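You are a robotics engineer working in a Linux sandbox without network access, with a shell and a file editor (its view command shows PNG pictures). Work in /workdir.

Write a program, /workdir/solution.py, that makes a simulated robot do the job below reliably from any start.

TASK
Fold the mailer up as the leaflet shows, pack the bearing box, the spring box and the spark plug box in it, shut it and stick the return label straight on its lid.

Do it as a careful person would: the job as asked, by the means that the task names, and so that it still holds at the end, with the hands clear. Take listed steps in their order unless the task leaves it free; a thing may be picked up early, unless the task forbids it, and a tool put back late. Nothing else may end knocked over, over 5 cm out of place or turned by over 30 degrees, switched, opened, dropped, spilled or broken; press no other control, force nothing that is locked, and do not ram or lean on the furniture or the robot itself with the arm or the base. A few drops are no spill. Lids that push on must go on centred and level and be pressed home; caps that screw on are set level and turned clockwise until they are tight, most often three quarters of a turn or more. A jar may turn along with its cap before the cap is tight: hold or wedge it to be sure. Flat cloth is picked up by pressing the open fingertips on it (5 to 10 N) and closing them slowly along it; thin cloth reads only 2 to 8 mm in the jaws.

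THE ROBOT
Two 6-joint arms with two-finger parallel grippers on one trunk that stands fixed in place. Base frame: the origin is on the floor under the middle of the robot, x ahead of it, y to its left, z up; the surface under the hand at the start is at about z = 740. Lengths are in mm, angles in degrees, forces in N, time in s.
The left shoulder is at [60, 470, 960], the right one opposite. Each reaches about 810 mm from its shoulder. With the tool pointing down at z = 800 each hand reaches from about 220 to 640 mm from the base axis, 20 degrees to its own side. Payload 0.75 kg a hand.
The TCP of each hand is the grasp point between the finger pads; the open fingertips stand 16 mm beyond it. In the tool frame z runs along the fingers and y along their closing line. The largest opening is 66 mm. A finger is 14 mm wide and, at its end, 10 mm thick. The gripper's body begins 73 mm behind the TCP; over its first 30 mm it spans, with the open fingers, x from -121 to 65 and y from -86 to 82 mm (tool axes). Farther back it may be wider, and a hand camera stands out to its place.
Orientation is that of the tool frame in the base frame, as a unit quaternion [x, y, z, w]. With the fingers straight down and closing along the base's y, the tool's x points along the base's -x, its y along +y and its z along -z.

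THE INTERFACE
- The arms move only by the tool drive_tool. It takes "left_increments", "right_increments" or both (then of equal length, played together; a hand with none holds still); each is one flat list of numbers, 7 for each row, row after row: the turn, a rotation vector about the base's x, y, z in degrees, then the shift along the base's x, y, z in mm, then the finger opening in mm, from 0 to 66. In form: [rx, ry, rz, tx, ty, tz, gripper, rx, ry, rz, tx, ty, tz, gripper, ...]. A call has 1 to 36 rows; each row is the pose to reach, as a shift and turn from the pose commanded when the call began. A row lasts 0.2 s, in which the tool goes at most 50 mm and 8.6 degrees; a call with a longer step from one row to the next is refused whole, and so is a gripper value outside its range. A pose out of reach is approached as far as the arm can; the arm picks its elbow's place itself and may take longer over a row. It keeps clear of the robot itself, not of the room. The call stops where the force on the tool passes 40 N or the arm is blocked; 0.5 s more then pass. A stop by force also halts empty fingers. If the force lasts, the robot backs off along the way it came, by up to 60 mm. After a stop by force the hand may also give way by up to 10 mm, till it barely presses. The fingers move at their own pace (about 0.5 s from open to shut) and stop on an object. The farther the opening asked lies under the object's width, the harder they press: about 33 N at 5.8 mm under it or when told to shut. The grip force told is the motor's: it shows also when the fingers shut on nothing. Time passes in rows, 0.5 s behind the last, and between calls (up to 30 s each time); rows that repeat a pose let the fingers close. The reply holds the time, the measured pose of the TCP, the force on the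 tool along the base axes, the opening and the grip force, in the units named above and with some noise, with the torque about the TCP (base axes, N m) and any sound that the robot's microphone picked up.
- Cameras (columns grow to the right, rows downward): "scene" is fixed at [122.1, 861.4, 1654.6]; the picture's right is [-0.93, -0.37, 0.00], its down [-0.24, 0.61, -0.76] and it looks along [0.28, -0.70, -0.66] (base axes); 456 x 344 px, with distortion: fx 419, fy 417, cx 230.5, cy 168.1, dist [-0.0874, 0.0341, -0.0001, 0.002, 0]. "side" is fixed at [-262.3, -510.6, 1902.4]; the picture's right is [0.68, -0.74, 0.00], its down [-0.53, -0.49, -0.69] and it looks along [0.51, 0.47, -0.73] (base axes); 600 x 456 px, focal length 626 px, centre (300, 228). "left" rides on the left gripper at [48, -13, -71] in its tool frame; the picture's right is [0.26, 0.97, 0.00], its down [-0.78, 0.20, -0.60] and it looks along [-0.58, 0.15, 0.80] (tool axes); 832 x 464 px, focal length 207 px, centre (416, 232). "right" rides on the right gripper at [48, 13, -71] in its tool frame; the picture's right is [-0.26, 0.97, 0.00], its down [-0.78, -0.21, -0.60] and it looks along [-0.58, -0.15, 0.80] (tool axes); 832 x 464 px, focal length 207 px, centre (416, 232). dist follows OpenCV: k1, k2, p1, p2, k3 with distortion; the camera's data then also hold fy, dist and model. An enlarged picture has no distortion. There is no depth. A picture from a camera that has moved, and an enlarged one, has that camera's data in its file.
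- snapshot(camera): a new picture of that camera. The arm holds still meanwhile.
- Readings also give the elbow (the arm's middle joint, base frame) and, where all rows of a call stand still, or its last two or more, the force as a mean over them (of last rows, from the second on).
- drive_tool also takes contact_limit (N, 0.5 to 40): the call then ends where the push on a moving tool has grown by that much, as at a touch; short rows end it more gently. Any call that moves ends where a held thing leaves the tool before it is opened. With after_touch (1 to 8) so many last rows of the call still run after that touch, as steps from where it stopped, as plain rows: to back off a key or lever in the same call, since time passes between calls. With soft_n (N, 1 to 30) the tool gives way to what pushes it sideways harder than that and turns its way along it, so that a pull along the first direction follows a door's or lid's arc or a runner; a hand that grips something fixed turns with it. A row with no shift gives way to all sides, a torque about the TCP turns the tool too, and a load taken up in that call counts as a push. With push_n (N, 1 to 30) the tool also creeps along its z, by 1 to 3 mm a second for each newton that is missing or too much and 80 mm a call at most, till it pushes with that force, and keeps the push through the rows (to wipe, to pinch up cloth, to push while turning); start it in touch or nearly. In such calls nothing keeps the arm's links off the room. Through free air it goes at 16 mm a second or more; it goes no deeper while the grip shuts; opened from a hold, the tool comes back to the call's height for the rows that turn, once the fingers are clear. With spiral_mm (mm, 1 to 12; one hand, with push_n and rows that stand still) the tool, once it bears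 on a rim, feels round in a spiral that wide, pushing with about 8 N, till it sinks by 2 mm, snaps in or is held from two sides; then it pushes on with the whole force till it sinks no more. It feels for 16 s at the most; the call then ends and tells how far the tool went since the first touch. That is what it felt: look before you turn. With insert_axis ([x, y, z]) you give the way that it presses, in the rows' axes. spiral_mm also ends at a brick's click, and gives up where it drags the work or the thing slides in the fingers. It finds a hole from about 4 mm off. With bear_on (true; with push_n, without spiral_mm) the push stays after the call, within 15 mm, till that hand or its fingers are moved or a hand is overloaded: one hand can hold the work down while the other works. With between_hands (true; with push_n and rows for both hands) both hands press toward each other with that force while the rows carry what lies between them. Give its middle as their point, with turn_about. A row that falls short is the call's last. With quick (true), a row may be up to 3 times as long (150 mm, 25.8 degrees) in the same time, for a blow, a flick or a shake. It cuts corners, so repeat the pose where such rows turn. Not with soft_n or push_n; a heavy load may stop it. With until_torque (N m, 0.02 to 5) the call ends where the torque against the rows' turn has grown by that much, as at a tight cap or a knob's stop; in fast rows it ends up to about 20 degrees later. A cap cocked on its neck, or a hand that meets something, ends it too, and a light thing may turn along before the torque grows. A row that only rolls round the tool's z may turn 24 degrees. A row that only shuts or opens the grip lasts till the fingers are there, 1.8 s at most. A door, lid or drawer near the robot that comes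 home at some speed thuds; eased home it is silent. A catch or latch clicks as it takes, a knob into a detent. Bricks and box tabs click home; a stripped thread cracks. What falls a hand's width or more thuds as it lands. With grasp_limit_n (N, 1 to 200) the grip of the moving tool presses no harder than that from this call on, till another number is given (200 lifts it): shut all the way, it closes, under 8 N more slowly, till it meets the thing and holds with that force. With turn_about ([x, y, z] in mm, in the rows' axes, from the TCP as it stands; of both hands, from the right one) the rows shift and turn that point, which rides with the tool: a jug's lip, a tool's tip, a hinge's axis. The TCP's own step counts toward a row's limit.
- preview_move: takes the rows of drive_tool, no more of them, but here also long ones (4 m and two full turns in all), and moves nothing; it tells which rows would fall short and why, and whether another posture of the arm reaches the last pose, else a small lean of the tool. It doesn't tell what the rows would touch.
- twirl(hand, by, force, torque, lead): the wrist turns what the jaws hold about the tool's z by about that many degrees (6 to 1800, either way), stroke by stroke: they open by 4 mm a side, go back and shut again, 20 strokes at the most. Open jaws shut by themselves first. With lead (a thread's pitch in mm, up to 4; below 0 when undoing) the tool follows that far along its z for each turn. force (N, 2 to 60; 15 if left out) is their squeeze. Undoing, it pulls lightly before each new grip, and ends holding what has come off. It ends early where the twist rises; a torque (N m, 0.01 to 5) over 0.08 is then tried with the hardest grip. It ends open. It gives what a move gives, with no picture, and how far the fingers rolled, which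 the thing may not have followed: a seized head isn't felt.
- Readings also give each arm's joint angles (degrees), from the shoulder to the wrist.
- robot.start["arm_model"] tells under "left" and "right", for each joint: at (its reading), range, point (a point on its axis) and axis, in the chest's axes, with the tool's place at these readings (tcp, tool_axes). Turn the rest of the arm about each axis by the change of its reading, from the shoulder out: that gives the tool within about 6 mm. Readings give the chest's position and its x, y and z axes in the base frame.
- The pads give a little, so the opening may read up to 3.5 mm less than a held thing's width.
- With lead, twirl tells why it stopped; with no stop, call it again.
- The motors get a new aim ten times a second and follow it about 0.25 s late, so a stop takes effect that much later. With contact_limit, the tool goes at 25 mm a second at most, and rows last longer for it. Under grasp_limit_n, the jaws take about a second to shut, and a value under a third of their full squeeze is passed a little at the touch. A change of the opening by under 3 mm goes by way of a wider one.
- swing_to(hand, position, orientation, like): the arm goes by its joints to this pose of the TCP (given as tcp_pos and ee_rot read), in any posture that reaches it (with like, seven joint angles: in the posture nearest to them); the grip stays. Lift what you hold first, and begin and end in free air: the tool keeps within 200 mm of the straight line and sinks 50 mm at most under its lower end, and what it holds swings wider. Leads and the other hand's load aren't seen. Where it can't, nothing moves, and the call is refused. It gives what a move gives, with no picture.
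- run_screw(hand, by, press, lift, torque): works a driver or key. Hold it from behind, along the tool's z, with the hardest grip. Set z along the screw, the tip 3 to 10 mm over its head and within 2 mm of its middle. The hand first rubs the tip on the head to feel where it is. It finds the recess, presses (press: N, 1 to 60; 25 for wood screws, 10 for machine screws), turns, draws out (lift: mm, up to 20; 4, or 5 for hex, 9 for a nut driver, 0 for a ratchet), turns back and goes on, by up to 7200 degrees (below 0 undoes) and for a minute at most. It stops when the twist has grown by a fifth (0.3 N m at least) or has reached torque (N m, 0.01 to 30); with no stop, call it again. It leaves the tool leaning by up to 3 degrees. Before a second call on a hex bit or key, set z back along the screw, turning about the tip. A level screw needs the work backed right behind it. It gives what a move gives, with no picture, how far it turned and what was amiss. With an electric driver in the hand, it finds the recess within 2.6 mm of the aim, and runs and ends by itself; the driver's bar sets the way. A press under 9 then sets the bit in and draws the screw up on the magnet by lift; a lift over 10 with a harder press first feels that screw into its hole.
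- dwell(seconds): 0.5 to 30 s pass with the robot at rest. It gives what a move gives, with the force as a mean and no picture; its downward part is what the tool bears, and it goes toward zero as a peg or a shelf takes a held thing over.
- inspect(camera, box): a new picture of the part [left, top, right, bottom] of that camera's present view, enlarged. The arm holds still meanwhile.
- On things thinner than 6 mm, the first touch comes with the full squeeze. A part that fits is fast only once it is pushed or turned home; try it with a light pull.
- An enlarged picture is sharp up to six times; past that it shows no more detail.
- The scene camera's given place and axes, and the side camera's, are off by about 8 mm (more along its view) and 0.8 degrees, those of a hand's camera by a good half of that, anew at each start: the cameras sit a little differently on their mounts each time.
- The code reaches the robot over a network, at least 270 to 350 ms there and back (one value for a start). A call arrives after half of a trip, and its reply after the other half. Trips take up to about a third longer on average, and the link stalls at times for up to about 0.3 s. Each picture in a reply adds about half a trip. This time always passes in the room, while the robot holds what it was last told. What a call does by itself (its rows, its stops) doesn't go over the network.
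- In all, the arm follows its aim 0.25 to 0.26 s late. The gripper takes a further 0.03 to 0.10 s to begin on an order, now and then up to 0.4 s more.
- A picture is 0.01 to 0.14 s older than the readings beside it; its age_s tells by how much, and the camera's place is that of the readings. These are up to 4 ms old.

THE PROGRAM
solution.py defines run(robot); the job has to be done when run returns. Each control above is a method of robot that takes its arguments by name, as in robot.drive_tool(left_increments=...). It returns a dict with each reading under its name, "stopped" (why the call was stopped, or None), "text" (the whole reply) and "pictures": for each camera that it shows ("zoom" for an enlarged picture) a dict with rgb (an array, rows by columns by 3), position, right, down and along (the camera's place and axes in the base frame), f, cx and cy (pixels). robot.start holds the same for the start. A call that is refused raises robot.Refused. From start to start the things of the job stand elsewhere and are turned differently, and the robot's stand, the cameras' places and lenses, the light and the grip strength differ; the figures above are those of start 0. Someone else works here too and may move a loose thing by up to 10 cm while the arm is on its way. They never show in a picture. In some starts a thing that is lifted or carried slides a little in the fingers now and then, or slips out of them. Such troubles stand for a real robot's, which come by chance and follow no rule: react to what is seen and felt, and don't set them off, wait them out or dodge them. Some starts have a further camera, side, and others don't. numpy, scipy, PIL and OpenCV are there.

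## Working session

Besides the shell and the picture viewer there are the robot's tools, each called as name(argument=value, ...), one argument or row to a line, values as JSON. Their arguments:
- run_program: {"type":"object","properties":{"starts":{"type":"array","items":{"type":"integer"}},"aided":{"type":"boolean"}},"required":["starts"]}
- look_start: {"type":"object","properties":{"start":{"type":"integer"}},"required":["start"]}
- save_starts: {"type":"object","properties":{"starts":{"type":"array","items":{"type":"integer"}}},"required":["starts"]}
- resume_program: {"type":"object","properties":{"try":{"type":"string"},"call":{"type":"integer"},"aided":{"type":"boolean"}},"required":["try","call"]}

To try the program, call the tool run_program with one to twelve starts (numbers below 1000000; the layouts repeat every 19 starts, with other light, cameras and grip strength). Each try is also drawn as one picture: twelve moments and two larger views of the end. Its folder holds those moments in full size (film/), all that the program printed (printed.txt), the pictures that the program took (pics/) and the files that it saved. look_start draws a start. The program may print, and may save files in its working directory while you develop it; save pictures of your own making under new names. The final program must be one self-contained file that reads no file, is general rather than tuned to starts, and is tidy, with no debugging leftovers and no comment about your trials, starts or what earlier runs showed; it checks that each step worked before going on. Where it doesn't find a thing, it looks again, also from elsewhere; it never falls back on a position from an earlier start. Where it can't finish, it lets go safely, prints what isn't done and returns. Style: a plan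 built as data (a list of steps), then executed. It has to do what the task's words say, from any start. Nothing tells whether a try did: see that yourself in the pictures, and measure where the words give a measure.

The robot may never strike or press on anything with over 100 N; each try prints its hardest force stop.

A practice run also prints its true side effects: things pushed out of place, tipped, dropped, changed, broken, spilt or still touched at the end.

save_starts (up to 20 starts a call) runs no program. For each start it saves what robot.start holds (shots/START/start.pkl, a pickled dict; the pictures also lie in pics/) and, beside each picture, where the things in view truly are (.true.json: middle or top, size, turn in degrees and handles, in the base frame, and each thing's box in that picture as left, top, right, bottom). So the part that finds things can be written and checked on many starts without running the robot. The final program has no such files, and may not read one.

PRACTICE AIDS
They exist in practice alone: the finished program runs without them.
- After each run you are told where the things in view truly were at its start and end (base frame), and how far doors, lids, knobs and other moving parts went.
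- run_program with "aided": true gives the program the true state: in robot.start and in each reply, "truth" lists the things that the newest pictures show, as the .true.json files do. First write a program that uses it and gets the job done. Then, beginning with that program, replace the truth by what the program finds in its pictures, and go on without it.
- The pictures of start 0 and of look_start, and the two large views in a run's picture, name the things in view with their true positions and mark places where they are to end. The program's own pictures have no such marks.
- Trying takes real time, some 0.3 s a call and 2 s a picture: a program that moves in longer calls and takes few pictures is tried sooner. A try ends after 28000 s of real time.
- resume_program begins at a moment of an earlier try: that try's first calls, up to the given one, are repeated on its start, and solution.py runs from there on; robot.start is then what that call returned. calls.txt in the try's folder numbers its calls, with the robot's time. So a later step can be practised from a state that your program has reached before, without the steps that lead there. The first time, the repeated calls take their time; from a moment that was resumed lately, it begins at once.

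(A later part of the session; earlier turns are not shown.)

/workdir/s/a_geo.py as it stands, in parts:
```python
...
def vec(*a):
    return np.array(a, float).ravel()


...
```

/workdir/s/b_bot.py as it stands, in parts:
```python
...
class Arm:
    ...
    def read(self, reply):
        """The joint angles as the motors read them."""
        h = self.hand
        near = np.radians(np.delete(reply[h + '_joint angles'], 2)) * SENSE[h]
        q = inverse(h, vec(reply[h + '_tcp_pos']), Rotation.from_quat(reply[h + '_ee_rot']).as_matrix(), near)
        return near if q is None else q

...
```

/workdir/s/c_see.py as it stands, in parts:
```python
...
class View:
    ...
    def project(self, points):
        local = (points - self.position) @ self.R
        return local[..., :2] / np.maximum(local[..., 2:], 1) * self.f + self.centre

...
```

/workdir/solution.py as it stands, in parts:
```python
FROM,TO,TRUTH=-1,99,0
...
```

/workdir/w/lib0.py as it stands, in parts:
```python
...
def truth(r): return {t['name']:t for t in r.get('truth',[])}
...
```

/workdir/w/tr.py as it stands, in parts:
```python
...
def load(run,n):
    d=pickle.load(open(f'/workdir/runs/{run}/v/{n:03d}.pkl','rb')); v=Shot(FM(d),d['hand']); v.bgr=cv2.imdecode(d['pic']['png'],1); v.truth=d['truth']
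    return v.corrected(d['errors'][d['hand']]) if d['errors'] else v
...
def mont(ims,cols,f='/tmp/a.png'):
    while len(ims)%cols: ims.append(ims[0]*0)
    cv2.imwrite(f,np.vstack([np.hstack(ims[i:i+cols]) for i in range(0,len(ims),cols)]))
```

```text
pack the spark plug box: the spark plug box is not clearly seen
FAILED 28 pack the spark plug box the spark plug box is not clearly seen | front=90 back=87 lo=90 li=90 lfe=90 lbe=90 ro=90 ri=90 rfe=90 rbe=90

start 24: the program ran to its end; ended at 2085 s after 663 calls; force stops 0; side effects: none; picture: runs/070_start24/film.png
truly, at the start (base frame, mm): mailer middle [465.0, 20.0, 741.0], turned 106.0 degrees; bearing box middle [551.0, 372.0, 749.0], turned -24.0 degrees; mailer inside top [461.0, 19.0, 743.0], turned 106.0 degrees; spring box middle [332.0, 302.0, 749.0], turned 6.0 degrees; spark plug box middle [669.0, 286.0, 751.0], turned -102.0 degrees; return label middle [440.0, -383.0, 815.0], turned -73.0 degrees; mailer right inner wall middle [410.0, 216.0, 741.0], turned to 0.0 degrees (shut 90.0, open 0.0); mailer right wall top middle [419.0, 183.0, 741.0], turned to 0.0 degrees (shut 90.0, open 0.0); mailer back wall middle [380.0, -4.0, 741.0], turned to -0.0 degrees (shut 90.0, open 0.0); mailer lid middle [297.0, -27.0, 741.0], turned to -0.0 degrees (shut 90.0, open 0.0); mailer right front ear middle [515.0, 164.0, 741.0], turned to -0.0 degrees (shut 90.0, open 0.0); mailer right outer wall middle [428.0, 150.0, 741.0], turned to -0.0 degrees (shut 90.0, open 0.0); mailer left lid wing middle [328.0, -138.0, 741.0], turned to 0.0 degrees (shut 90.0, open 0.0); mailer left back ear middle [415.0, -124.0, 741.0], turned to 0.0 degrees (shut 90.0, open 0.0); mailer tuck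 flap middle [217.0, -50.0, 741.0], turned to -0.0 degrees (shut 90.0, open 0.0); mailer right lid wing middle [265.0, 84.0, 741.0], turned to 0.0 degrees (shut 90.0, open 0.0)
truly, at the end (base frame, mm): return label middle [373.0, -3.0, 804.0], turned -91.0 degrees; label feeder middle [481.0, -370.0, 777.0], turned -73.0 degrees; mailer left wall top middle [378.0, 121.0, 805.0], turned to 88.2 degrees (shut 90.0, open 0.0); mailer left outer wall middle [378.0, 125.0, 773.0], turned to 89.6 degrees (shut 90.0, open 0.0); mailer left inner wall middle [378.0, 118.0, 774.0], turned to 91.1 degrees (shut 90.0, open 0.0); mailer right wall top middle [371.0, -79.0, 804.0], turned to 91.8 degrees (shut 90.0, open 0.0); mailer right outer wall middle [370.0, -82.0, 773.0], turned to 89.6 degrees (shut 90.0, open 0.0); mailer right inner wall middle [371.0, -75.0, 773.0], turned to 87.5 degrees (shut 90.0, open 0.0); mailer right lid wing middle [372.0, -67.0, 779.0], turned to 98.3 degrees (shut 90.0, open 0.0); mailer lid middle [375.0, 21.0, 802.0], turned to 91.3 degrees (shut 90.0, open 0.0); mailer back wall middle [430.0, 19.0, 773.0], turned to 91.1 degrees (shut 90.0, open 0.0)
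truly, parts that move: mailer right inner wall turns from 90 (shut) to 0 (open) degrees: 0 at the start, 0 to 100 on the way, 87.5 at the end; mailer right wall top turns from 90 (shut) to 0 (open) degrees: 0 at the start, -0.3 to 99.6 on the way, 91.8 at the end; mailer back wall turns from 90 (shut) to 0 (open) degrees: -0 at the start, -0.1 to 148.2 on the way, 91.1 at the end; mailer lid turns from 90 (shut) to 0 (open) degrees: -0 at the start, -3.8 to 91.3 on the way, 91.3 at the end; mailer right front ear turns from 90 (shut) to 0 (open) degrees: -0 at the start, -17 to 152.6 on the way, 89.6 at the end; mailer right outer wall turns from 90 (shut) to 0 (open) degrees: -0 at the start, -0 to 90.5 on the way, 89.6 at the end; mailer left lid wing turns from 90 (shut) to 0 (open) degrees: 0 at the start, 0 to 154.4 on the way, 92.2 at the end; mailer left back ear turns from 90 (shut) to 0 (open) degrees: 0 at the start, -27.9 to 154.1 on the way, 89.5 at the end
pack the spring box: stopped in row 5 (left hand): the held thing left the tool; the commanded pose is now the measured one
pack the spring box: stopped in row 14 (left hand): the held thing left the tool; the commanded pose is now the measured one
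27 pack the spring box tries 3
END front=89 back=91 lid=93 tuck=86 lo=90 li=90 lfe=90 lbe=90 lw=92 ro=90 ri=90 rfe=90 rbe=90 rw=97

start 26: the program ran to its end; ended at 1910 s after 621 calls; force stops 1, the hardest at 40 N; side effects: none; picture: runs/070_start26/film.png
truly, at the start (base frame, mm): mailer middle [341.0, -58.0, 741.0], turned -72.0 degrees; bearing box middle [378.0, 350.0, 749.0], turned 80.0 degrees; mailer inside top [345.0, -56.0, 743.0], turned -72.0 degrees; spring box middle [603.0, 205.0, 749.0], turned -155.0 degrees; spark plug box middle [318.0, 221.0, 751.0], turned 16.0 degrees; return label middle [500.0, -309.0, 815.0], turned -90.0 degrees; mailer right outer wall middle [384.0, -186.0, 741.0], turned to -0.0 degrees (shut 90.0, open 0.0); mailer right back ear middle [463.0, -149.0, 741.0], turned to 0.0 degrees (shut 90.0, open 0.0); mailer right wall top middle [395.0, -219.0, 741.0], turned to 0.0 degrees (shut 90.0, open 0.0); mailer right inner wall middle [405.0, -251.0, 741.0], turned to 0.0 degrees (shut 90.0, open 0.0); mailer right front ear middle [298.0, -204.0, 741.0], turned to -0.0 degrees (shut 90.0, open 0.0); mailer back wall middle [425.0, -30.0, 741.0], turned to -0.0 degrees (shut 90.0, open 0.0); mailer front wall middle [258.0, -85.0, 741.0], turned to 0.0 degrees (shut 90.0, open 0.0); mailer right lid wing middle [543.0, -112.0, 741.0], turned to 0.0 degrees (shut 90.0, open 0.0); mailer lid middle [506.0, -3.0, 741.0], turned to -0.0 degrees (shut 90.0, open 0.0); label feeder middle [543.0, -309.0, 777.0], turned -90.0 degrees
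truly, at the end (base frame, mm): mailer inside top [366.0, 26.0, 743.0], turned -90.0 degrees; return label middle [367.0, 5.0, 804.0], turned -92.0 degrees; label feeder middle [543.0, -309.0, 777.0], turned -90.0 degrees; mailer left wall top middle [361.0, 126.0, 804.0], turned to 90.7 degrees (shut 90.0, open 0.0); mailer left outer wall middle [361.0, 130.0, 773.0], turned to 89.5 degrees (shut 90.0, open 0.0); mailer left inner wall middle [361.0, 123.0, 773.0], turned to 88.6 degrees (shut 90.0, open 0.0); mailer right wall top middle [362.0, -74.0, 804.0], turned to 92.6 degrees (shut 90.0, open 0.0); mailer right back ear middle [396.0, -74.0, 774.0], turned to 89.5 degrees (shut 90.0, open 0.0); mailer right outer wall middle [362.0, -77.0, 773.0], turned to 89.6 degrees (shut 90.0, open 0.0); mailer right lid wing middle [370.0, -63.0, 779.0], turned to 97.5 degrees (shut 90.0, open 0.0); mailer right inner wall middle [362.0, -70.0, 773.0], turned to 86.7 degrees (shut 90.0, open 0.0); mailer lid middle [369.0, 26.0, 802.0], turned to 97.3 degrees (shut 90.0, open 0.0); mailer back wall middle [421.0, 27.0, 773.0], turned to 85.1 degrees (shut 90.0, open 0.0)
truly, parts that move: mailer right outer wall turns from 90 (shut) to 0 (open) degrees: -0 at the start, -0 to 90.4 on the way, 89.6 at the end; mailer right back ear turns from 90 (shut) to 0 (open) degrees: 0 at the start, -32.9 to 152.1 on the way, 89.5 at the end; mailer right wall top turns from 90 (shut) to 0 (open) degrees: 0 at the start, -0.3 to 98.3 on the way, 92.6 at the end; mailer right inner wall turns from 90 (shut) to 0 (open) degrees: 0 at the start, 0 to 99.4 on the way, 86.7 at the end; mailer right front ear turns from 90 (shut) to 0 (open) degrees: -0 at the start, -24.1 to 152.6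 on the way, 89.5 at the end; mailer back wall turns from 90 (shut) to 0 (open) degrees: -0 at the start, -0 to 149.3 on the way, 85.1 at the end; mailer front wall turns from 90 (shut) to 0 (open) degrees: 0 at the start, 0 to 146.7 on the way, 89.6 at the end; mailer right lid wing turns from 90 (shut) to 0 (open) degrees: 0 at the start, 0 to 163 on the way, 97.5 at the end
move the bearing box out of the way: stopped in row 6 (left hand): the force on the tool passed its limit at 40 N (the readings are from after the stop); the commanded pose is now the measured one
1 move the bearing box out of the way tries 2
END front=89 back=87 lid=98 tuck=78 lo=90 li=90 lfe=90 lbe=90 lw=89 ro=90 ri=90 rfe=90 rbe=90 rw=93

start 28: the program ran to its end; ended at 1284 s after 403 calls; force stops 0; side effects: none; picture: runs/070_start28/film.png
truly, at the start (base frame, mm): mailer middle [279.0, 47.0, 741.0], turned -91.0 degrees; bearing box middle [337.0, 500.0, 749.0], turned 116.0 degrees; mailer inside top [283.0, 47.0, 743.0], turned -91.0 degrees; spring box middle [511.0, 237.0, 749.0], turned -91.0 degrees; spark plug box middle [479.0, 423.0, 751.0], turned 7.0 degrees; return label middle [451.0, -361.0, 815.0], turned -86.0 degrees; mailer right outer wall middle [277.0, -88.0, 741.0], turned to -0.0 degrees (shut 90.0, open 0.0); mailer back wall middle [367.0, 46.0, 741.0], turned to -0.0 degrees (shut 90.0, open 0.0); mailer front wall middle [192.0, 48.0, 741.0], turned to -0.0 degrees (shut 90.0, open 0.0); mailer right back ear middle [364.0, -79.0, 741.0], turned to 0.0 degrees (shut 90.0, open 0.0); mailer right front ear middle [191.0, -77.0, 741.0], turned to -0.0 degrees (shut 90.0, open 0.0); mailer right wall top middle [277.0, -123.0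, 741.0], turned to 0.0 degrees (shut 90.0, open 0.0); mailer right inner wall middle [276.0, -157.0, 741.0], turned to 0.0 degrees (shut 90.0, open 0.0); mailer lid middle [454.0, 44.0, 741.0], turned to -0.0 degrees (shut 90.0, open 0.0); mailer right lid wing middle [452.0, -71.0, 741.0], turned to 0.0 degrees (shut 90.0, open 0.0); mailer left outer wall middle [281.0, 182.0, 741.0], turned to -0.0 degrees (shut 90.0, open 0.0)
truly, at the end (base frame, mm): mailer middle [361.0, 19.0, 741.0], turned -92.0 degrees; bearing box middle [337.0, 500.0, 749.0], turned 116.0 degrees; mailer inside top [365.0, 19.0, 743.0], turned -92.0 degrees; spring box middle [567.0, 357.0, 749.0], turned -135.0 degrees; spark plug box middle [479.0, 423.0, 751.0], turned 7.0 degrees; return label middle [451.0, -361.0, 815.0], turned -86.0 degrees; mailer left lid wing middle [422.0, 132.0, 860.0], turned to 0.7 degrees (shut 90.0, open 0.0); label feeder middle [494.0, -358.0, 777.0], turned -86.0 degrees; mailer right lid wing middle [415.0, -98.0, 860.0], turned to 0.1 degrees (shut 90.0, open 0.0); mailer tuck flap middle [420.0, 17.0, 942.0], turned to -0.0 degrees (shut 90.0, open 0.0); mailer left wall top middle [364.0, 119.0, 804.0], turned to 91.7 degrees (shut 90.0, open 0.0); mailer right inner wall middle [354.0, -182.0, 757.0], turned to 12.3 degrees (shut 90.0, open 0.0); mailer left back ear middle [396.0, 118.0, 772.0], turned to 89.5 degrees (shut 90.0, open 0.0); mailer left outer wall middle [364.0, 123.0, 773.0], turned to 89.6 degrees (shut 90.0, open 0.0); mailer lid middle [419.0, 17.0, 859.0], turned to 0.3 degrees (shut 90.0, open 0.0); mailer left inner wall middle [364.0, 115.0, 773.0], turned to 87.6 degrees (shut 90.0, open 0.0)
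truly, parts that move: mailer right outer wall turns from 90 (shut) to 0 (open) degrees: -0 at the start, -0.1 to 12.6 on the way, 10.9 at the end; mailer back wall turns from 90 (shut) to 0 (open) degrees: -0 at the start, -0 to 151.9 on the way, 89.1 at the end; mailer front wall turns from 90 (shut) to 0 (open) degrees: -0 at the start, -0 to 147.5 on the way, 90 at the end; mailer right back ear turns from 90 (shut) to 0 (open) degrees: 0 at the start, -43.3 to 152.8 on the way, 90.9 at the end; mailer right front ear turns from 90 (shut) to 0 (open) degrees: -0 at the start, -26.5 to 153 on the way, 77.4 at the end; mailer right wall top turns from 90 (shut) to 0 (open) degrees: 0 at the start, -0.3 to 26.3 on the way, 12.6 at the end; mailer right inner wall turns from 90 (shut) to 0 (open) degrees: 0 at the start, 0 to 32.4 on the way, 12.3 at the end; mailer lid turns from 90 (shut) to 0 (open) degrees: -0 at the start, -1 to 10.8 on the way, 0.3 at the end
fold the left back ear in: left hand out of reach, approached as far as the arm can: row 12 (row 12: the arm can't take that pose from this posture; short by 16.0 mm and 5.0 degrees)
17 fold the left back ear in tries 2
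FAILED 24 raise the right side it does not stay | front=90 back=89 lo=90 li=90 lfe=90 lbe=90 ri=13 rfe=76 rbe=89

start 29: the program ran to its end; ended at 1820 s after 573 calls; force stops 0; side effects: none; picture: runs/070_start29/film.png
truly, at the start (base frame, mm): mailer middle [357.0, -96.0, 741.0], turned -59.0 degrees; bearing box middle [501.0, 156.0, 749.0], turned 104.0 degrees; mailer inside top [360.0, -94.0, 743.0], turned -59.0 degrees; spring box middle [437.0, 379.0, 749.0], turned 136.0 degrees; spark plug box middle [444.0, 259.0, 751.0], turned 20.0 degrees; return label middle [602.0, -296.0, 815.0], turned -93.0 degrees; mailer front wall middle [282.0, -142.0, 741.0], turned to 0.0 degrees (shut 90.0, open 0.0); mailer back wall middle [432.0, -51.0, 741.0], turned to -0.0 degrees (shut 90.0, open 0.0); mailer right front ear middle [347.0, -248.0, 741.0], turned to -0.0 degrees (shut 90.0, open 0.0); mailer right outer wall middle [427.0, -212.0, 741.0], turned to -0.0 degrees (shut 90.0, open 0.0); mailer left front ear middle [218.0, -34.0, 741.0], turned to -0.0 degrees (shut 90.0, open 0.0); mailer left outer wall middle [287.0, 19.0, 741.0], turned to -0.0 degrees (shut 90.0, open 0.0); mailer right back ear middle [496.0, -158.0, 741.0], turned to 0.0 degrees (shut 90.0, open 0.0); mailer right wall top middle [445.0, -241.0, 741.0], turned to 0.0 degrees (shut 90.0, open 0.0); mailer left inner wall middle [251.0, 78.0, 741.0], turned to 0.0 degrees (shut 90.0, open 0.0); mailer left back ear middle [366.0, 56.0, 741.0], turned to 0.0 degrees (shut 90.0, open 0.0)
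truly, at the end (base frame, mm): return label middle [366.0, -5.0, 804.0], turned -92.0 degrees; mailer left wall top middle [365.0, 118.0, 805.0], turned to 89.8 degrees (shut 90.0, open 0.0); label feeder middle [645.0, -299.0, 777.0], turned -93.0 degrees; mailer left outer wall middle [365.0, 121.0, 773.0], turned to 89.6 degrees (shut 90.0, open 0.0); mailer left inner wall middle [365.0, 114.0, 774.0], turned to 89.5 degrees (shut 90.0, open 0.0); mailer right wall top middle [364.0, -83.0, 805.0], turned to 90.2 degrees (shut 90.0, open 0.0); mailer right outer wall middle [364.0, -86.0, 773.0], turned to 89.6 degrees (shut 90.0, open 0.0); mailer right lid wing middle [368.0, -71.0, 779.0], turned to 97.7 degrees (shut 90.0, open 0.0); mailer right inner wall middle [364.0, -79.0, 774.0], turned to 89.2 degrees (shut 90.0, open 0.0); mailer lid middle [368.0, 18.0, 802.0], turned to 93.9 degrees (shut 90.0, open 0.0); mailer back wall middle [422.0, 17.0, 773.0], turned to 88.5 degrees (shut 90.0, open 0.0)
truly, parts that move: mailer front wall turns from 90 (shut) to 0 (open) degrees: 0 at the start, 0 to 146.6 on the way, 90.5 at the end; mailer back wall turns from 90 (shut) to 0 (open) degrees: -0 at the start, -0 to 149.1 on the way, 88.5 at the end; mailer right front ear turns from 90 (shut) to 0 (open) degrees: -0 at the start, -23.7 to 152.6 on the way, 89.5 at the end; mailer right outer wall turns from 90 (shut) to 0 (open) degrees: -0 at the start, -0 to 90.5 on the way, 89.6 at the end; mailer left front ear turns from 90 (shut) to 0 (open) degrees: -0 at the start, -23.7 to 152.1 on the way, 89.5 at the end; mailer left outer wall turns from 90 (shut) to 0 (open) degrees: -0 at the start, -0 to 90.5 on the way, 89.6 at the end; mailer right back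 ear turns from 90 (shut) to 0 (open) degrees: 0 at the start, -31.7 to 151.8 on the way, 89.5 at the end; mailer right wall top turns from 90 (shut) to 0 (open) degrees: 0 at the start, -0.4 to 99.5 on the way, 90.2 at the end
8 lift the front edge tries 2
END front=88 back=89 lid=96 tuck=81 lo=90 li=90 lfe=90 lbe=90 lw=92 ro=90 ri=90 rfe=90 rbe=90 rw=99

start 30: the program ran to its end; ended at 1857 s after 610 calls; force stops 0; side effects: return label is still touched; picture: runs/070_start30/film.png
truly, at the start (base frame, mm): mailer middle [246.0, -76.0, 741.0], turned -119.0 degrees; bearing box middle [331.0, 279.0, 749.0], turned 108.0 degrees; mailer inside top [249.0, -78.0, 743.0], turned -119.0 degrees; spring box middle [352.0, 372.0, 749.0], turned -70.0 degrees; spark plug box middle [444.0, 228.0, 751.0], turned 161.0 degrees; return label middle [454.0, -435.0, 815.0], turned -50.0 degrees; mailer left inner wall middle [346.0, 102.0, 741.0], turned to 0.0 degrees (shut 90.0, open 0.0); mailer back wall middle [323.0, -119.0, 741.0], turned to -0.0 degrees (shut 90.0, open 0.0); mailer lid middle [398.0, -161.0, 741.0], turned to -0.0 degrees (shut 90.0, open 0.0); mailer left wall top middle [329.0, 73.0, 741.0], turned to 0.0 degrees (shut 90.0, open 0.0); mailer left back ear middle [383.0, -9.0, 741.0], turned to 0.0 degrees (shut 90.0, open 0.0); mailer left lid wing middle [455.0, -61.0, 741.0], turned to 0.0 degrees (shut 90.0, open 0.0); mailer right back ear middle [260.0, -227.0, 741.0], turned to 0.0 degrees (shut 90.0, open 0.0); mailer left outer wall middle [312.0, 42.0, 741.0], turned to -0.0 degrees (shut 90.0, open 0.0); mailer right lid wing middle [342.0, -262.0, 741.0], turned to 0.0 degrees (shut 90.0, open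 0.0); mailer tuck flap middle [470.0, -201.0, 741.0], turned to -0.0 degrees (shut 90.0, open 0.0)
truly, at the end (base frame, mm): return label middle [457.0, -354.0, 1031.0], turned -12.0 degrees; label feeder middle [487.0, -407.0, 777.0], turned -50.0 degrees; mailer right wall top middle [330.0, -108.0, 804.0], turned to 91.1 degrees (shut 90.0, open 0.0); mailer left wall top middle [311.0, 91.0, 804.0], turned to 90.7 degrees (shut 90.0, open 0.0); mailer right lid wing middle [329.0, -99.0, 786.0], turned to 93.5 degrees (shut 90.0, open 0.0); mailer right outer wall middle [330.0, -112.0, 773.0], turned to 89.6 degrees (shut 90.0, open 0.0); mailer right inner wall middle [329.0, -105.0, 773.0], turned to 88.3 degrees (shut 90.0, open 0.0); mailer left lid wing middle [312.0, 81.0, 786.0], turned to 94.6 degrees (shut 90.0, open 0.0); mailer left outer wall middle [310.0, 94.0, 773.0], turned to 89.6 degrees (shut 90.0, open 0.0); mailer left inner wall middle [311.0, 87.0, 773.0], turned to 88.6 degrees (shut 90.0, open 0.0); mailer leaflet middle [688.0, 77.0, 873.0], turned -86.0 degrees; mailer lid middle [323.0, -8.0, 809.0], turned to 86.1 degrees (shut 90.0, open 0.0)
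truly, parts that move: mailer left inner wall turns from 90 (shut) to 0 (open) degrees: 0 at the start, 0 to 100.2 on the way, 88.6 at the end; mailer back wall turns from 90 (shut) to 0 (open) degrees: -0 at the start, -0 to 146.1 on the way, 88.7 at the end; mailer lid turns from 90 (shut) to 0 (open) degrees: -0 at the start, -3.9 to 94.8 on the way, 86.1 at the end; mailer left wall top turns from 90 (shut) to 0 (open) degrees: 0 at the start, -0.2 to 97.7 on the way, 90.7 at the end; mailer left back ear turns from 90 (shut) to 0 (open) degrees: 0 at the start, -23.2 to 154.4 on the way, 89.5 at the end; mailer left lid wing turns from 90 (shut) to 0 (open) degrees: 0 at the start, 0 to 158.4 on the way, 94.6 at the end; mailer right back ear turns from 90 (shut) to 0 (open) degrees: 0 at the start, -23.2 to 151.1 on the way, 89.5 at the end; mailer left outer wall turns from 90 (shut) to 0 (open) degrees: -0 at the start, -0 to 90.6 on the way, 89.6 at the end
stick the label on: stopped in row 19 (right hand): the held thing left the tool; the commanded pose is now the measured one
33 stick the label on tries 2
press the label down: the label is not on the lid
press the label down: the label is not on the lid
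FAILED 34 press the label down the label is not on the lid | front=94 back=89 lid=94 tuck=89 lo=90 li=90 lfe=90 lbe=90 lw=92 ro=90 ri=90 rfe=90 rbe=90 rw=95

start 31: the program ran to its end; ended at 274 s after 117 calls; force stops 0; side effects: none; picture: runs/070_start31/film.png
truly, at the start (base frame, mm): mailer middle [317.0, 3.0, 741.0], turned -93.0 degrees; bearing box middle [303.0, 391.0, 749.0], turned -157.0 degrees; mailer inside top [321.0, 3.0, 743.0], turned -93.0 degrees; spring box middle [586.0, 172.0, 749.0], turned 45.0 degrees; spark plug box middle [491.0, 305.0, 751.0], turned 15.0 degrees; return label middle [517.0, -401.0, 815.0], turned -120.0 degrees; mailer right outer wall middle [312.0, -132.0, 741.0], turned to -0.0 degrees (shut 90.0, open 0.0); mailer right back ear middle [399.0, -126.0, 741.0], turned to 0.0 degrees (shut 90.0, open 0.0); mailer back wall middle [406.0, -1.0, 741.0], turned to -0.0 degrees (shut 90.0, open 0.0); mailer right wall top middle [310.0, -167.0, 741.0], turned to 0.0 degrees (shut 90.0, open 0.0); mailer right front ear middle [225.0, -118.0, 741.0], turned to -0.0 degrees (shut 90.0, open 0.0); mailer right inner wall middle [308.0, -201.0, 741.0], turned to 0.0 degrees (shut 90.0, open 0.0); mailer front wall middle [230.0, 7.0, 741.0], turned to -0.0 degrees (shut 90.0, open 0.0); mailer left inner wall middle [327.0, 207.0, 741.0], turned to 0.0 degrees (shut 90.0, open 0.0); mailer left wall top middle [325.0, 172.0, 741.0], turned to 0.0 degrees (shut 90.0, open 0.0); mailer right lid wing middle [487.0, -120.0, 741.0], turned to 0.0 degrees (shut 90.0, open 0.0)
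truly, at the end (base frame, mm): mailer middle [317.0, 3.0, 741.0], turned -93.0 degrees; bearing box middle [303.0, 391.0, 749.0], turned -157.0 degrees; mailer inside top [321.0, 3.0, 743.0], turned -93.0 degrees; spring box middle [638.0, 131.0, 749.0], turned 51.0 degrees; spark plug box middle [491.0, 305.0, 751.0], turned 15.0 degrees; return label middle [517.0, -401.0, 815.0], turned -120.0 degrees; label feeder middle [554.0, -422.0, 777.0], turned -120.0 degrees; mailer left inner wall middle [327.0, 207.0, 741.0], turned to 0.0 degrees (shut 90.0, open 0.0); mailer right inner wall middle [308.0, -201.0, 741.0], turned to 0.0 degrees (shut 90.0, open 0.0); mailer left wall top middle [325.0, 172.0, 741.0], turned to 0.0 degrees (shut 90.0, open 0.0); mailer left back ear middle [410.0, 124.0, 741.0], turned to 0.0 degrees (shut 90.0, open 0.0); mailer right wall top middle [310.0, -167.0, 741.0], turned to 0.0 degrees (shut 90.0, open 0.0); mailer right back ear middle [399.0, -126.0, 741.0], turned to 0.0 degrees (shut 90.0, open 0.0); mailer right lid wing middle [487.0, -120.0, 741.0], turned to 0.0 degrees (shut 90.0, open 0.0); mailer left lid wing middle [497.0, 110.0, 741.0], turned to 0.0 degrees (shut 90.0, open 0.0); mailer left outer wall middle [323.0, 138.0, 741.0], turned to -0.0 degrees (shut 90.0, open 0.0)
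truly, parts that move: mailer right outer wall turns from 90 (shut) to 0 (open) degrees: -0 at the start, -0 to -0 on the way, -0 at the end; mailer right back ear turns from 90 (shut) to 0 (open) degrees: 0 at the start, 0 to 0 on the way, 0 at the end; mailer back wall turns from 90 (shut) to 0 (open) degrees: -0 at the start, -0 to -0 on the way, -0 at the end; mailer right wall top turns from 90 (shut) to 0 (open) degrees: 0 at the start, 0 to 0 on the way, 0 at the end; mailer right front ear turns from 90 (shut) to 0 (open) degrees: -0 at the start, -0 to -0 on the way, -0 at the end; mailer right inner wall turns from 90 (shut) to 0 (open) degrees: 0 at the start, 0 to 0 on the way, 0 at the end; mailer front wall turns from 90 (shut) to 0 (open) degrees: -0 at the start, -0 to -0 on the way, -0 at the end; mailer left inner wall turns from 90 (shut) to 0 (open) degrees: 0 at the start, 0 to 0 on the way, 0 at the end
move the spring box out of the way: the spring box is not between the jaws
move the spring box out of the way: the spring box is not between the jaws
move the spring box out of the way: the spring box is out of reach
move the spring box out of the way: the spring box is out of reach
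FAILED 2 move the spring box out of the way the spring box is out of reach |

start 32: the program ran to its end; ended at 1748 s after 563 calls; force stops 0; side effects: none; picture: runs/070_start32/film.png
truly, at the start (base frame, mm): mailer middle [329.0, 16.0, 741.0], turned -89.0 degrees; bearing box middle [503.0, 439.0, 749.0], turned 165.0 degrees; mailer inside top [333.0, 16.0, 743.0], turned -89.0 degrees; spring box middle [468.0, 249.0, 749.0], turned -161.0 degrees; spark plug box middle [594.0, 366.0, 751.0], turned -113.0 degrees; return label middle [452.0, -254.0, 815.0], turned -103.0 degrees; mailer back wall middle [417.0, 18.0, 741.0], turned to -0.0 degrees (shut 90.0, open 0.0); mailer right outer wall middle [332.0, -119.0, 741.0], turned to -0.0 degrees (shut 90.0, open 0.0); mailer right back ear middle [418.0, -107.0, 741.0], turned to 0.0 degrees (shut 90.0, open 0.0); mailer front wall middle [241.0, 14.0, 741.0], turned to 0.0 degrees (shut 90.0, open 0.0); mailer right wall top middle [333.0, -154.0, 741.0], turned to 0.0 degrees (shut 90.0, open 0.0); mailer right front ear middle [245.0, -111.0, 741.0], turned to -0.0 degrees (shut 90.0, open 0.0); mailer lid middle [503.0, 20.0, 741.0], turned to -0.0 degrees (shut 90.0, open 0.0); mailer right inner wall middle [334.0, -188.0, 741.0], turned to 0.0 degrees (shut 90.0, open 0.0); mailer right lid wing middle [506.0, -95.0, 741.0], turned to 0.0 degrees (shut 90.0, open 0.0); mailer left outer wall middle [325.0, 151.0, 741.0], turned to -0.0 degrees (shut 90.0, open 0.0)
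truly, at the end (base frame, mm): mailer inside top [372.0, 70.0, 743.0], turned -93.0 degrees; return label middle [373.0, 49.0, 804.0], turned -96.0 degrees; label feeder middle [494.0, -264.0, 777.0], turned -103.0 degrees; mailer left wall top middle [373.0, 171.0, 805.0], turned to 89.4 degrees (shut 90.0, open 0.0); mailer left outer wall middle [373.0, 174.0, 773.0], turned to 89.6 degrees (shut 90.0, open 0.0); mailer left inner wall middle [373.0, 167.0, 774.0], turned to 89.9 degrees (shut 90.0, open 0.0); mailer lid middle [374.0, 70.0, 802.0], turned to 96.5 degrees (shut 90.0, open 0.0); mailer back wall middle [427.0, 68.0, 773.0], turned to 85.9 degrees (shut 90.0, open 0.0); mailer right wall top middle [363.0, -29.0, 805.0], turned to 90.0 degrees (shut 90.0, open 0.0); mailer tuck flap middle [317.0, 73.0, 772.0], turned to 82.5 degrees (shut 90.0, open 0.0); mailer front wall middle [312.0, 74.0, 773.0], turned to 90.3 degrees (shut 90.0, open 0.0); mailer leaflet middle [761.0, 181.0, 873.0], turned -86.0 degrees; mailer right back ear middle [397.0, -31.0, 773.0], turned to 89.5 degrees (shut 90.0, open 0.0); mailer right outer wall middle [363.0, -33.0, 773.0], turned to 89.6 degrees (shut 90.0, open 0.0); mailer right inner wall middle [363.0, -26.0, 774.0], turned to 89.3 degrees (shut 90.0, open 0.0); mailer right lid wing middle [370.0, -18.0, 779.0], turned to 98.6 degrees (shut 90.0, open 0.0)
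truly, parts that move: mailer back wall turns from 90 (shut) to 0 (open) degrees: -0 at the start, -0 to 146.9 on the way, 85.9 at the end; mailer right outer wall turns from 90 (shut) to 0 (open) degrees: -0 at the start, -0 to 90.5 on the way, 89.6 at the end; mailer right back ear turns from 90 (shut) to 0 (open) degrees: 0 at the start, -25.6 to 152.9 on the way, 89.5 at the end; mailer front wall turns from 90 (shut) to 0 (open) degrees: 0 at the start, 0 to 146.7 on the way, 90.3 at the end; mailer right wall top turns from 90 (shut) to 0 (open) degrees: 0 at the start, -0.3 to 99.7 on the way, 90 at the end; mailer right front ear turns from 90 (shut) to 0 (open) degrees: -0 at the start, -24.1 to 151.8 on the way, 89.5 at the end; mailer lid turns from 90 (shut) to 0 (open) degrees: -0 at the start, -4.4 to 96.5 on the way, 96.5 at the end; mailer right inner wall turns from 90 (shut) to 0 (open) degrees: 0 at the start, 0 to 100 on the way, 89.3 at the end
END front=92 back=88 lid=93 tuck=83 lo=90 li=90 lfe=90 lbe=90 lw=92 ro=90 ri=90 rfe=90 rbe=90 rw=94

start 33: the program ran to its end; ended at 2692 s after 939 calls; force stops 0; side effects: none; picture: runs/070_start33/film.png
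truly, at the start (base frame, mm): mailer middle [368.0, 41.0, 741.0], turned -100.0 degrees; bearing box middle [742.0, 273.0, 749.0], turned -8.0 degrees; mailer inside top [372.0, 40.0, 743.0], turned -100.0 degrees; spring box middle [505.0, 355.0, 749.0], turned -138.0 degrees; spark plug box middle [387.0, 374.0, 751.0], turned 79.0 degrees; return label middle [590.0, -357.0, 815.0], turned -81.0 degrees; mailer left inner wall middle [405.0, 242.0, 741.0], turned to 0.0 degrees (shut 90.0, open 0.0); mailer left wall top middle [399.0, 208.0, 741.0], turned to 0.0 degrees (shut 90.0, open 0.0); mailer left outer wall middle [393.0, 174.0, 741.0], turned to -0.0 degrees (shut 90.0, open 0.0); mailer left back ear middle [476.0, 149.0, 741.0], turned to 0.0 degrees (shut 90.0, open 0.0); mailer left front ear middle [306.0, 180.0, 741.0], turned to -0.0 degrees (shut 90.0, open 0.0); mailer right outer wall middle [344.0, -92.0, 741.0], turned to -0.0 degrees (shut 90.0, open 0.0); mailer right wall top middle [338.0, -126.0, 741.0], turned to 0.0 degrees (shut 90.0, open 0.0); mailer right front ear middle [261.0, -66.0, 741.0], turned to -0.0 degrees (shut 90.0, open 0.0); mailer right back ear middle [431.0, -97.0, 741.0], turned to 0.0 degrees (shut 90.0, open 0.0); mailer right inner wall middle [332.0, -160.0, 741.0], turned to 0.0 degrees (shut 90.0, open 0.0)
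truly, at the end (base frame, mm): mailer middle [365.0, 22.0, 741.0], turned -92.0 degrees; bearing box middle [370.0, 65.0, 752.0], turned -2.0 degrees; mailer inside top [369.0, 22.0, 743.0], turned -92.0 degrees; spring box middle [368.0, -22.0, 752.0], turned -2.0 degrees; spark plug box middle [387.0, 374.0, 751.0], turned 79.0 degrees; return label middle [590.0, -357.0, 815.0], turned -81.0 degrees; mailer left lid wing middle [431.0, 136.0, 860.0], turned to 0.8 degrees (shut 90.0, open 0.0); mailer right lid wing middle [424.0, -95.0, 860.0], turned to 0.0 degrees (shut 90.0, open 0.0); mailer tuck flap middle [432.0, 20.0, 942.0], turned to -0.0 degrees (shut 90.0, open 0.0); mailer left wall top middle [368.0, 123.0, 805.0], turned to 88.4 degrees (shut 90.0, open 0.0); label feeder middle [632.0, -351.0, 777.0], turned -81.0 degrees; mailer left back ear middle [401.0, 122.0, 773.0], turned to 89.5 degrees (shut 90.0, open 0.0); mailer left outer wall middle [368.0, 126.0, 773.0], turned to 89.6 degrees (shut 90.0, open 0.0); mailer right wall top middle [362.0, -78.0, 804.0], turned to 91.7 degrees (shut 90.0, open 0.0); mailer left inner wall middle [367.0, 119.0, 774.0], turned to 91.0 degrees (shut 90.0, open 0.0); mailer lid middle [428.0, 21.0, 859.0], turned to 0.4 degrees (shut 90.0, open 0.0)
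truly, parts that move: mailer left inner wall turns from 90 (shut) to 0 (open) degrees: 0 at the start, 0 to 99.8 on the way, 91 at the end; mailer left wall top turns from 90 (shut) to 0 (open) degrees: 0 at the start, -0.2 to 99.6 on the way, 88.4 at the end; mailer left outer wall turns from 90 (shut) to 0 (open) degrees: -0 at the start, -0 to 90.5 on the way, 89.6 at the end; mailer left back ear turns from 90 (shut) to 0 (open) degrees: 0 at the start, -29.3 to 153.6 on the way, 89.5 at the end; mailer left front ear turns from 90 (shut) to 0 (open) degrees: -0 at the start, -25.2 to 152 on the way, 89.5 at the end; mailer right outer wall turns from 90 (shut) to 0 (open) degrees: -0 at the start, -0 to 90.5 on the way, 89.6 at the end; mailer right wall top turns from 90 (shut) to 0 (open) degrees: 0 at the start, -0.2 to 99.5 on the way, 91.7 at the end; mailer right front ear turns from 90 (shut) to 0 (open) degrees: -0 at the start, -25.2 to 152.5 on the way, 89.5 at the end
move the spark plug box out of the way: the spark plug box is not clearly seen
3 move the spark plug box out of the way tries 2
TRACK 9 [87, 88] True [-0.  -0.1 -0.1] front=-52
TRACK 9 [89, 90] True [ 0.3 -0.2 -0.1] front=-55
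TRACK 9 [91, 92] True [ 0.9  0.1 -0.1] front=-56
9 raise the front wall tries 4
pack the spark plug box: the spark plug box is not clearly seen
pack the spark plug box: the spark plug box is not clearly seen
pack the spark plug box: the spark plug box is not clearly seen
pack the spark plug box: the spark plug box is not clearly seen
FAILED 28 pack the spark plug box the spark plug box is not clearly seen | front=91 back=87 lo=90 li=90 lfe=90 lbe=90 ro=90 ri=90 rfe=90 rbe=90

start 35: the program ran to its end; ended at 1363 s after 425 calls; force stops 1, the hardest at 40 N; side effects: none; picture: runs/070_start35/film.png
truly, at the start (base frame, mm): mailer middle [350.0, -137.0, 741.0], turned -94.0 degrees; bearing box middle [463.0, 213.0, 749.0], turned 100.0 degrees; mailer inside top [354.0, -137.0, 743.0], turned -94.0 degrees; spring box middle [658.0, 266.0, 749.0], turned 122.0 degrees; spark plug box middle [309.0, 340.0, 751.0], turned -133.0 degrees; return label middle [480.0, -356.0, 815.0], turned -91.0 degrees; mailer front wall middle [262.0, -131.0, 741.0], turned to 0.0 degrees (shut 90.0, open 0.0); mailer back wall middle [438.0, -143.0, 741.0], turned to -0.0 degrees (shut 90.0, open 0.0); mailer right outer wall middle [341.0, -272.0, 741.0], turned to -0.0 degrees (shut 90.0, open 0.0); mailer right front ear middle [255.0, -256.0, 741.0], turned to -0.0 degrees (shut 90.0, open 0.0); mailer left outer wall middle [358.0, -2.0, 741.0], turned to -0.0 degrees (shut 90.0, open 0.0); mailer left front ear middle [271.0, -7.0, 741.0], turned to -0.0 degrees (shut 90.0, open 0.0); mailer right back ear middle [428.0, -267.0, 741.0], turned to 0.0 degrees (shut 90.0, open 0.0); mailer right wall top middle [339.0, -306.0, 741.0],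 turned to 0.0 degrees (shut 90.0, open 0.0); mailer left back ear middle [444.0, -18.0, 741.0], turned to 0.0 degrees (shut 90.0, open 0.0); mailer left wall top middle [361.0, 33.0, 741.0], turned to 0.0 degrees (shut 90.0, open 0.0)
truly, at the end (base frame, mm): mailer middle [374.0, 17.0, 741.0], turned -93.0 degrees; bearing box middle [475.0, 361.0, 749.0], turned 90.0 degrees; mailer inside top [378.0, 17.0, 743.0], turned -93.0 degrees; spring box middle [658.0, 266.0, 749.0], turned 122.0 degrees; spark plug box middle [326.0, 386.0, 751.0], turned 180.0 degrees; return label middle [480.0, -356.0, 815.0], turned -91.0 degrees; mailer left lid wing middle [443.0, 129.0, 860.0], turned to 0.7 degrees (shut 90.0, open 0.0); label feeder middle [523.0, -357.0, 777.0], turned -91.0 degrees; mailer right lid wing middle [431.0, -102.0, 860.0], turned to 0.0 degrees (shut 90.0, open 0.0); mailer tuck flap middle [442.0, 13.0, 942.0], turned to -0.0 degrees (shut 90.0, open 0.0); mailer left wall top middle [379.0, 117.0, 804.0], turned to 93.0 degrees (shut 90.0, open 0.0); mailer right inner wall middle [364.0, -184.0, 758.0], turned to 8.5 degrees (shut 90.0, open 0.0); mailer left back ear middle [412.0, 115.0, 773.0], turned to 89.5 degrees (shut 90.0, open 0.0); mailer left outer wall middle [379.0, 120.0, 773.0], turned to 89.6 degrees (shut 90.0, open 0.0); mailer left inner wall middle [379.0, 113.0, 773.0], turned to 86.4 degrees (shut 90.0, open 0.0); mailer lid middle [437.0, 14.0, 859.0], turned to 0.3 degrees (shut 90.0, open 0.0)
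truly, parts that move: mailer front wall turns from 90 (shut) to 0 (open) degrees: 0 at the start, 0 to 145.8 on the way, 89.9 at the end; mailer back wall turns from 90 (shut) to 0 (open) degrees: -0 at the start, -0 to 148.2 on the way, 86.7 at the end; mailer right outer wall turns from 90 (shut) to 0 (open) degrees: -0 at the start, -0 to 12.7 on the way, 10.1 at the end; mailer right front ear turns from 90 (shut) to 0 (open) degrees: -0 at the start, -21.6 to 152.4 on the way, 77.2 at the end; mailer left outer wall turns from 90 (shut) to 0 (open) degrees: -0 at the start, -0 to 90.5 on the way, 89.6 at the end; mailer left front ear turns from 90 (shut) to 0 (open) degrees: -0 at the start, -21.6 to 153.1 on the way, 89.5 at the end; mailer right back ear turns from 90 (shut) to 0 (open) degrees: 0 at the start, -28.1 to 152 on the way, 90.4 at the end; mailer right wall top turns from 90 (shut) to 0 (open) degrees: 0 at the start, -0.3 to 30 on the way, 15.5 at the end
lay the blank square: stopped in row 13 (right hand): the force on the tool passed its limit at 40 N (the readings are from after the stop); the commanded pose is now the measured one
4 lay the blank square tries 2
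TRACK 13 [70, 71] True [-0.4 -1.4 -0.2] rfe=-11
21 roll the left side over and lock it tries 2
TRACK 24 [104, 105] True [-0.2 -5.7 -0.1] 
FAILED 24 raise the right side it does not stay | front=90 back=88 lo=90 li=90 lfe=90 lbe=90 ri=17 rfe=75 rbe=89
```

```bash
cd /workdir
sed -n '/== 2 /,$p' runs/070_start31/log.txt | cut -c1-170; grep -A8 '== 1 ' runs/070_start26/log.txt | cut -c1-170; grep -h hits runs/070_*/log.txt
```

```text
== 2 t95 move the spring box out of the way
        t103 l[-26,27,100] e[0,-1,2] g66 F8
    box [21, 22] spring box [590.  177.5  45.7] 1.0 [4. 6.] 1 z [740.0, 758.0] tilt 0
        t106 l[-8,7,40] e[0,-2,1] g66 F9
    box [22, 23] spring box [589.9 177.6  45.4] 1.0 [4. 6.] 0 z [740.0, 758.0] tilt 0
        t113 l[4,-9,19] e[4,-9,13] F12
        t115 l[559,179,830] e[0,0,0] g12 F11
        t121 l[-213,-62,245] e[0,0,0] g66 F7 r[215,-46,247] e[-2,1,2] g66 F4
    look[24, 25]  [322.5   6.5 268.1]   ERR [-0.4  0.  -0. ] 
        t129 l[482,287,1066] e[0,1,1] g66 F13 r[482,-286,1065] e[0,0,0] g66 F13
        t139 l[478,296,975] e[0,-1,-1] g66 F8 r[337,-226,1006] e[1,-1,0] g66 F6
        t154 l[281,92,974] e[0,0,0] g66 F7
    box [29, 30] spring box [614.9 155.5  49.9] 0.71 [4. 8.] 1 z [740.0, 758.0] tilt 0
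        t167 l[-25,27,99] e[1,-1,1] g66 F11
    box [30, 31] spring box [615.8 153.9  49.7] 1.0 [5. 6.] 1 z [740.0, 758.0] tilt 0
        t171 l[-7,8,40] e[1,0,1] g66 F11
    box [31, 32] spring box [615.7 154.   49.3] 1.0 [5. 6.] 0 z [740.0, 758.0] tilt 0
        t177 l[1,-9,21] e[1,-9,15] F9
        t180 l[585,151,829] e[0,-2,-1] g12 F11
        t186 l[-211,-62,244] e[2,0,-1] g66 F4 r[216,-46,246] e[-1,1,1] g66 F4
    look[33, 34]  [322.6   6.4 268.1]   ERR [-0.3 -0.1  0. ] 
        t194 l[442,247,1072] e[-1,0,1] g66 F11 r[443,-247,1073] e[0,0,1] g66 F10
        t204 l[478,297,975] e[0,0,0] g66 F8 r[337,-225,1006] e[1,0,-1] g66 F5
        t219 l[280,92,975] e[-1,0,2] g66 F6
    box [38, 39] spring box [642.  138.2  51.8] 0.65 [4. 7.] 1 z [740.0, 758.0] tilt 0
        t232 l[-212,-61,244] e[1,1,-1] g66 F5 r[216,-46,247] e[-1,2,2] g66 F3
    look[40, 41]  [322.5   6.6 268. ]   ERR [-0.4  0.1 -0. ] 
        t240 l[483,326,1065] e[1,1,0] g66 F11 r[482,-326,1065] e[0,0,0] g66 F11
        t250 l[479,296,975] e[1,-1,0] g66 F8 r[338,-226,1006] e[2,-1,0] g66 F6
        t265 l[280,90,974] e[-2,-2,1] g66 F6
    box [45, 46] spring box [641.8 138.4  52.4] 0.67 [4. 7.] 1 z [740.0, 758.0] tilt 0
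FAILED the spring box is out of reach
        t273 l[442,326,1071] e[0,0,2] g66 F9 r[445,-326,1070] e[2,0,0] g66 F8
== 1 t85 move the bearing box out of the way
        t95 l[-221,16,246] e[1,2,1] g66 F6 r[187,-118,246] e[0,1,1] g66 F5
    look[20, 21]  [339.7 -60.1 288. ]   ERR [-0.8 -0.6 -0. ] 
        t104 l[-1,1,107] e[-1,1,0] g66 F2
    box [21, 22] bearing box [380.1 347.3  78.9] 1.0 [ 2. -3.] -1 z [740.0, 759.0] tilt 0
        t108 l[0,-2,43] e[0,-2,1] g66 F4
    box [22, 23] bearing box [379.9 347.7  79.1] 1.0 [ 2. -2.] -1 z [740.0, 759.0] tilt 0
        t114 l[1,-2,6] e[1,-2,-1] g53 F8
        t116 l[1,1,96] e[1,1,-1] g53 F6
hits [92 93 88 85 87 85 90 89 88 90 91 88 93 89 92 80 94 86 91 85]
hits [92 96 97 97 94 97 95 96 97 96 93 91 97 95 95 89 96 95 96 94]
hits [93 97 96 97 94 95 97 91 96 92 91 90 92 89 89 82 96 91 94 91]
hits [97 97 98 93 97 96 97 93 94 96 97 89 97 90 97 90 96 86 98 88]
hits [97 94 93 96 95 96 97 87 97 96 95 86 96 88 97 95 97 87 95 87]
hits [96 96 94 95 88 94 95 93 93 93 95 88 94 93 95 92 97 92 94 92]
hits [96 89 97 96 95 95 96 92 96 94 97 94 97 95 97 88 96 94 97 93]
hits [92 95 96 97 96 92 97 97 97 96 87 96 96 94 94 95 96 95 96 97]
hits [96 95 95 94 96 91 97 75 96 90 97 74 94 90 94 83 96 88 95 85]
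hits [88 96 92 97 90 96 94 96 94 97 97 94 94 95 95 96 93 98 92 97]
hits [96 90 97 88 95 90 97 90 96 89 97 78 95 88 97 81 82 83 97 83]
hits [87 93 90 96 88 97 89 97 85 96 80 91 86 96 87 91 97 97 91 97]
```

```bash
cd /workdir; sed -n '/== 1 /,/== 2 /p' runs/070_start26/log.txt | sed -n '10,20p' | cut -c1-170; grep -A9 '== 28 ' runs/070_start23/log.txt | cut -c1-150; grep -A7 '== 28 ' runs/070_start33/log.txt | cut -c1-150;  sed -n '/== 9 /,/== 10 /p' runs/070_start33/log.txt | grep look | cut -c1-150
```

```text
      t124 stopped in row 6 (left hand): the force on the tool passed its limit at 40 N (the readings are from after the stop); the commanded pose is now the measured one
        t126 l[4,-2,19] e[0,0,0] g14 F2
        t129 l[371,385,847] e[-1,1,-2] g26 F4
        t134 l[-221,15,243] e[0,1,-2] g66 F4 r[187,-119,245] e[0,0,0] g66 F3
    look[24, 25]  [339.6 -59.9 288. ]   ERR [-0.8 -0.4 -0. ] 
        t143 l[482,287,1064] e[0,0,-1] g66 F14 r[483,-287,1064] e[0,-1,-1] g66 F13
        t153 l[479,297,975] e[2,0,-1] g66 F8 r[336,-224,1007] e[0,0,0] g66 F5
        t169 l[298,25,973] e[-1,0,-1] g66 F9
    box [29, 30] bearing box [374.1 393.9   1.2] 0.48 [ 2. -2.] 0 z [740.0, 759.0] tilt 0
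== 2 t170 move the spring box out of the way
== 28 t1252 pack the spark plug box
        t1255 l[-215,-61,242] e[-2,-1,-3] g66 F5 r[217,-52,248] e[1,-2,3] g66 F2
    look[105, 106]  [367.1  27.  -91.4] front=89 back=87 lo=90 li=90 lfe=90 lbe=90 ro=90 ri=90 rfe=90 rbe=90  ERR [-0.4  0.2 -0.1] 
        t1263 l[26,2,104] e[-1,2,-2] g66 F7
        t1266 l[411,389,891] e[-1,3,-3] g66 F5
        t1270 l[441,327,1068] e[-2,1,-1] g66 F4 r[443,-327,1068] e[0,-1,-1] g66 F8
        t1280 l[477,298,973] e[0,1,-2] g66 F8 r[336,-224,1007] e[0,0,0] g66 F6
        t1295 l[324,114,970] e[-1,2,-3] g66 F8
    box [111, 112] spark plug box [372.  387.3   1.3] 0.26 [ 7. -1.] 1 z [740.0, 762.0] tilt 0
        t1302 l[28,2,103] e[0,2,-3] g66 F1
== 28 t1719 pack the spark plug box
        t1722 l[-213,-61,244] e[0,1,-1] g66 F3 r[217,-49,247] e[1,-1,2] g66 F1
    look[155, 156]  [371.2  19.8 -91.8] front=90 back=87 lo=90 li=90 lfe=90 lbe=90 ro=90 ri=90 rfe=90 rbe=90  ERR [-0.4  0.1 -0.1] 
        t1732 l[27,-2,106] e[-1,-2,0] g66 F6
        t1736 l[403,414,893] e[0,0,-1] g66 F5
        t1740 l[444,327,1069] e[1,1,0] g66 F8 r[443,-326,1069] e[0,0,0] g66 F9
        t1750 l[480,297,976] e[2,1,0] g66 F7 r[336,-224,1007] e[0,1,1] g66 F6
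        t1765 l[331,105,974] e[1,0,1] g66 F6
    look[87, 88]  [358.8  49.6 290.2] front=2 back=31  ERR [-0.  -0.1 -0.1] front=-52
    look[89, 90]  [359.2  49.7 290.2] front=2 back=31  ERR [ 0.3 -0.2 -0.1] front=-55
    look[91, 92]  [359.6  49.9 290.2] front=2 back=31  ERR [ 0.9  0.1 -0.1] front=-56
    look[93, 94]  [361.   50.8 289.9] front=59 back=30  ERR [ 2.2  1.  -0.4] 
```

```bash
cd /workdir; cat > w/t.py <<'E'
exec(open('/workdir/w/tr.py').read())
ims=[]
for run,n,thing in (('070_start23',107,'spark plug box'),('070_start33',157,'spark plug box'),('070_start33',87,'mailer'),('070_start33',88,'mailer')):
    v=load(run,n); box=(220,0,620,260)
    a=v.bgr[box[1]:box[3],box[0]:box[2]]; l=v.like[thing][box[1]:box[3],box[0]:box[2]]
    ims+= [a,np.dstack([(l*127+128).astype(np.uint8)]*3)]
    rgb=v.bgr[...,::-1].astype(float); print(run,n,np.median(rgb[abs(rgb.sum(2)-210)<130],axis=0))
    t=v.truth.get('spark plug box')
    if t and thing!='mailer':
        uv=v.project(vec(t['centre'])+(4,0,11)).astype(int); print(uv,np.median(rgb[uv[1]-8:uv[1]+8,uv[0]-8:uv[0]+8].reshape(-1,3),axis=0))
mont(ims,4)
E
python3 w/t.py
```

```text
070_start23 107 [91. 86. 78.]
[416 146] [255. 249. 182.]
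070_start33 157 [62. 58. 55.]
[424 143] [255. 254. 192.]
070_start33 87 [57. 60. 69.]
070_start33 88 [62. 61. 67.]
```

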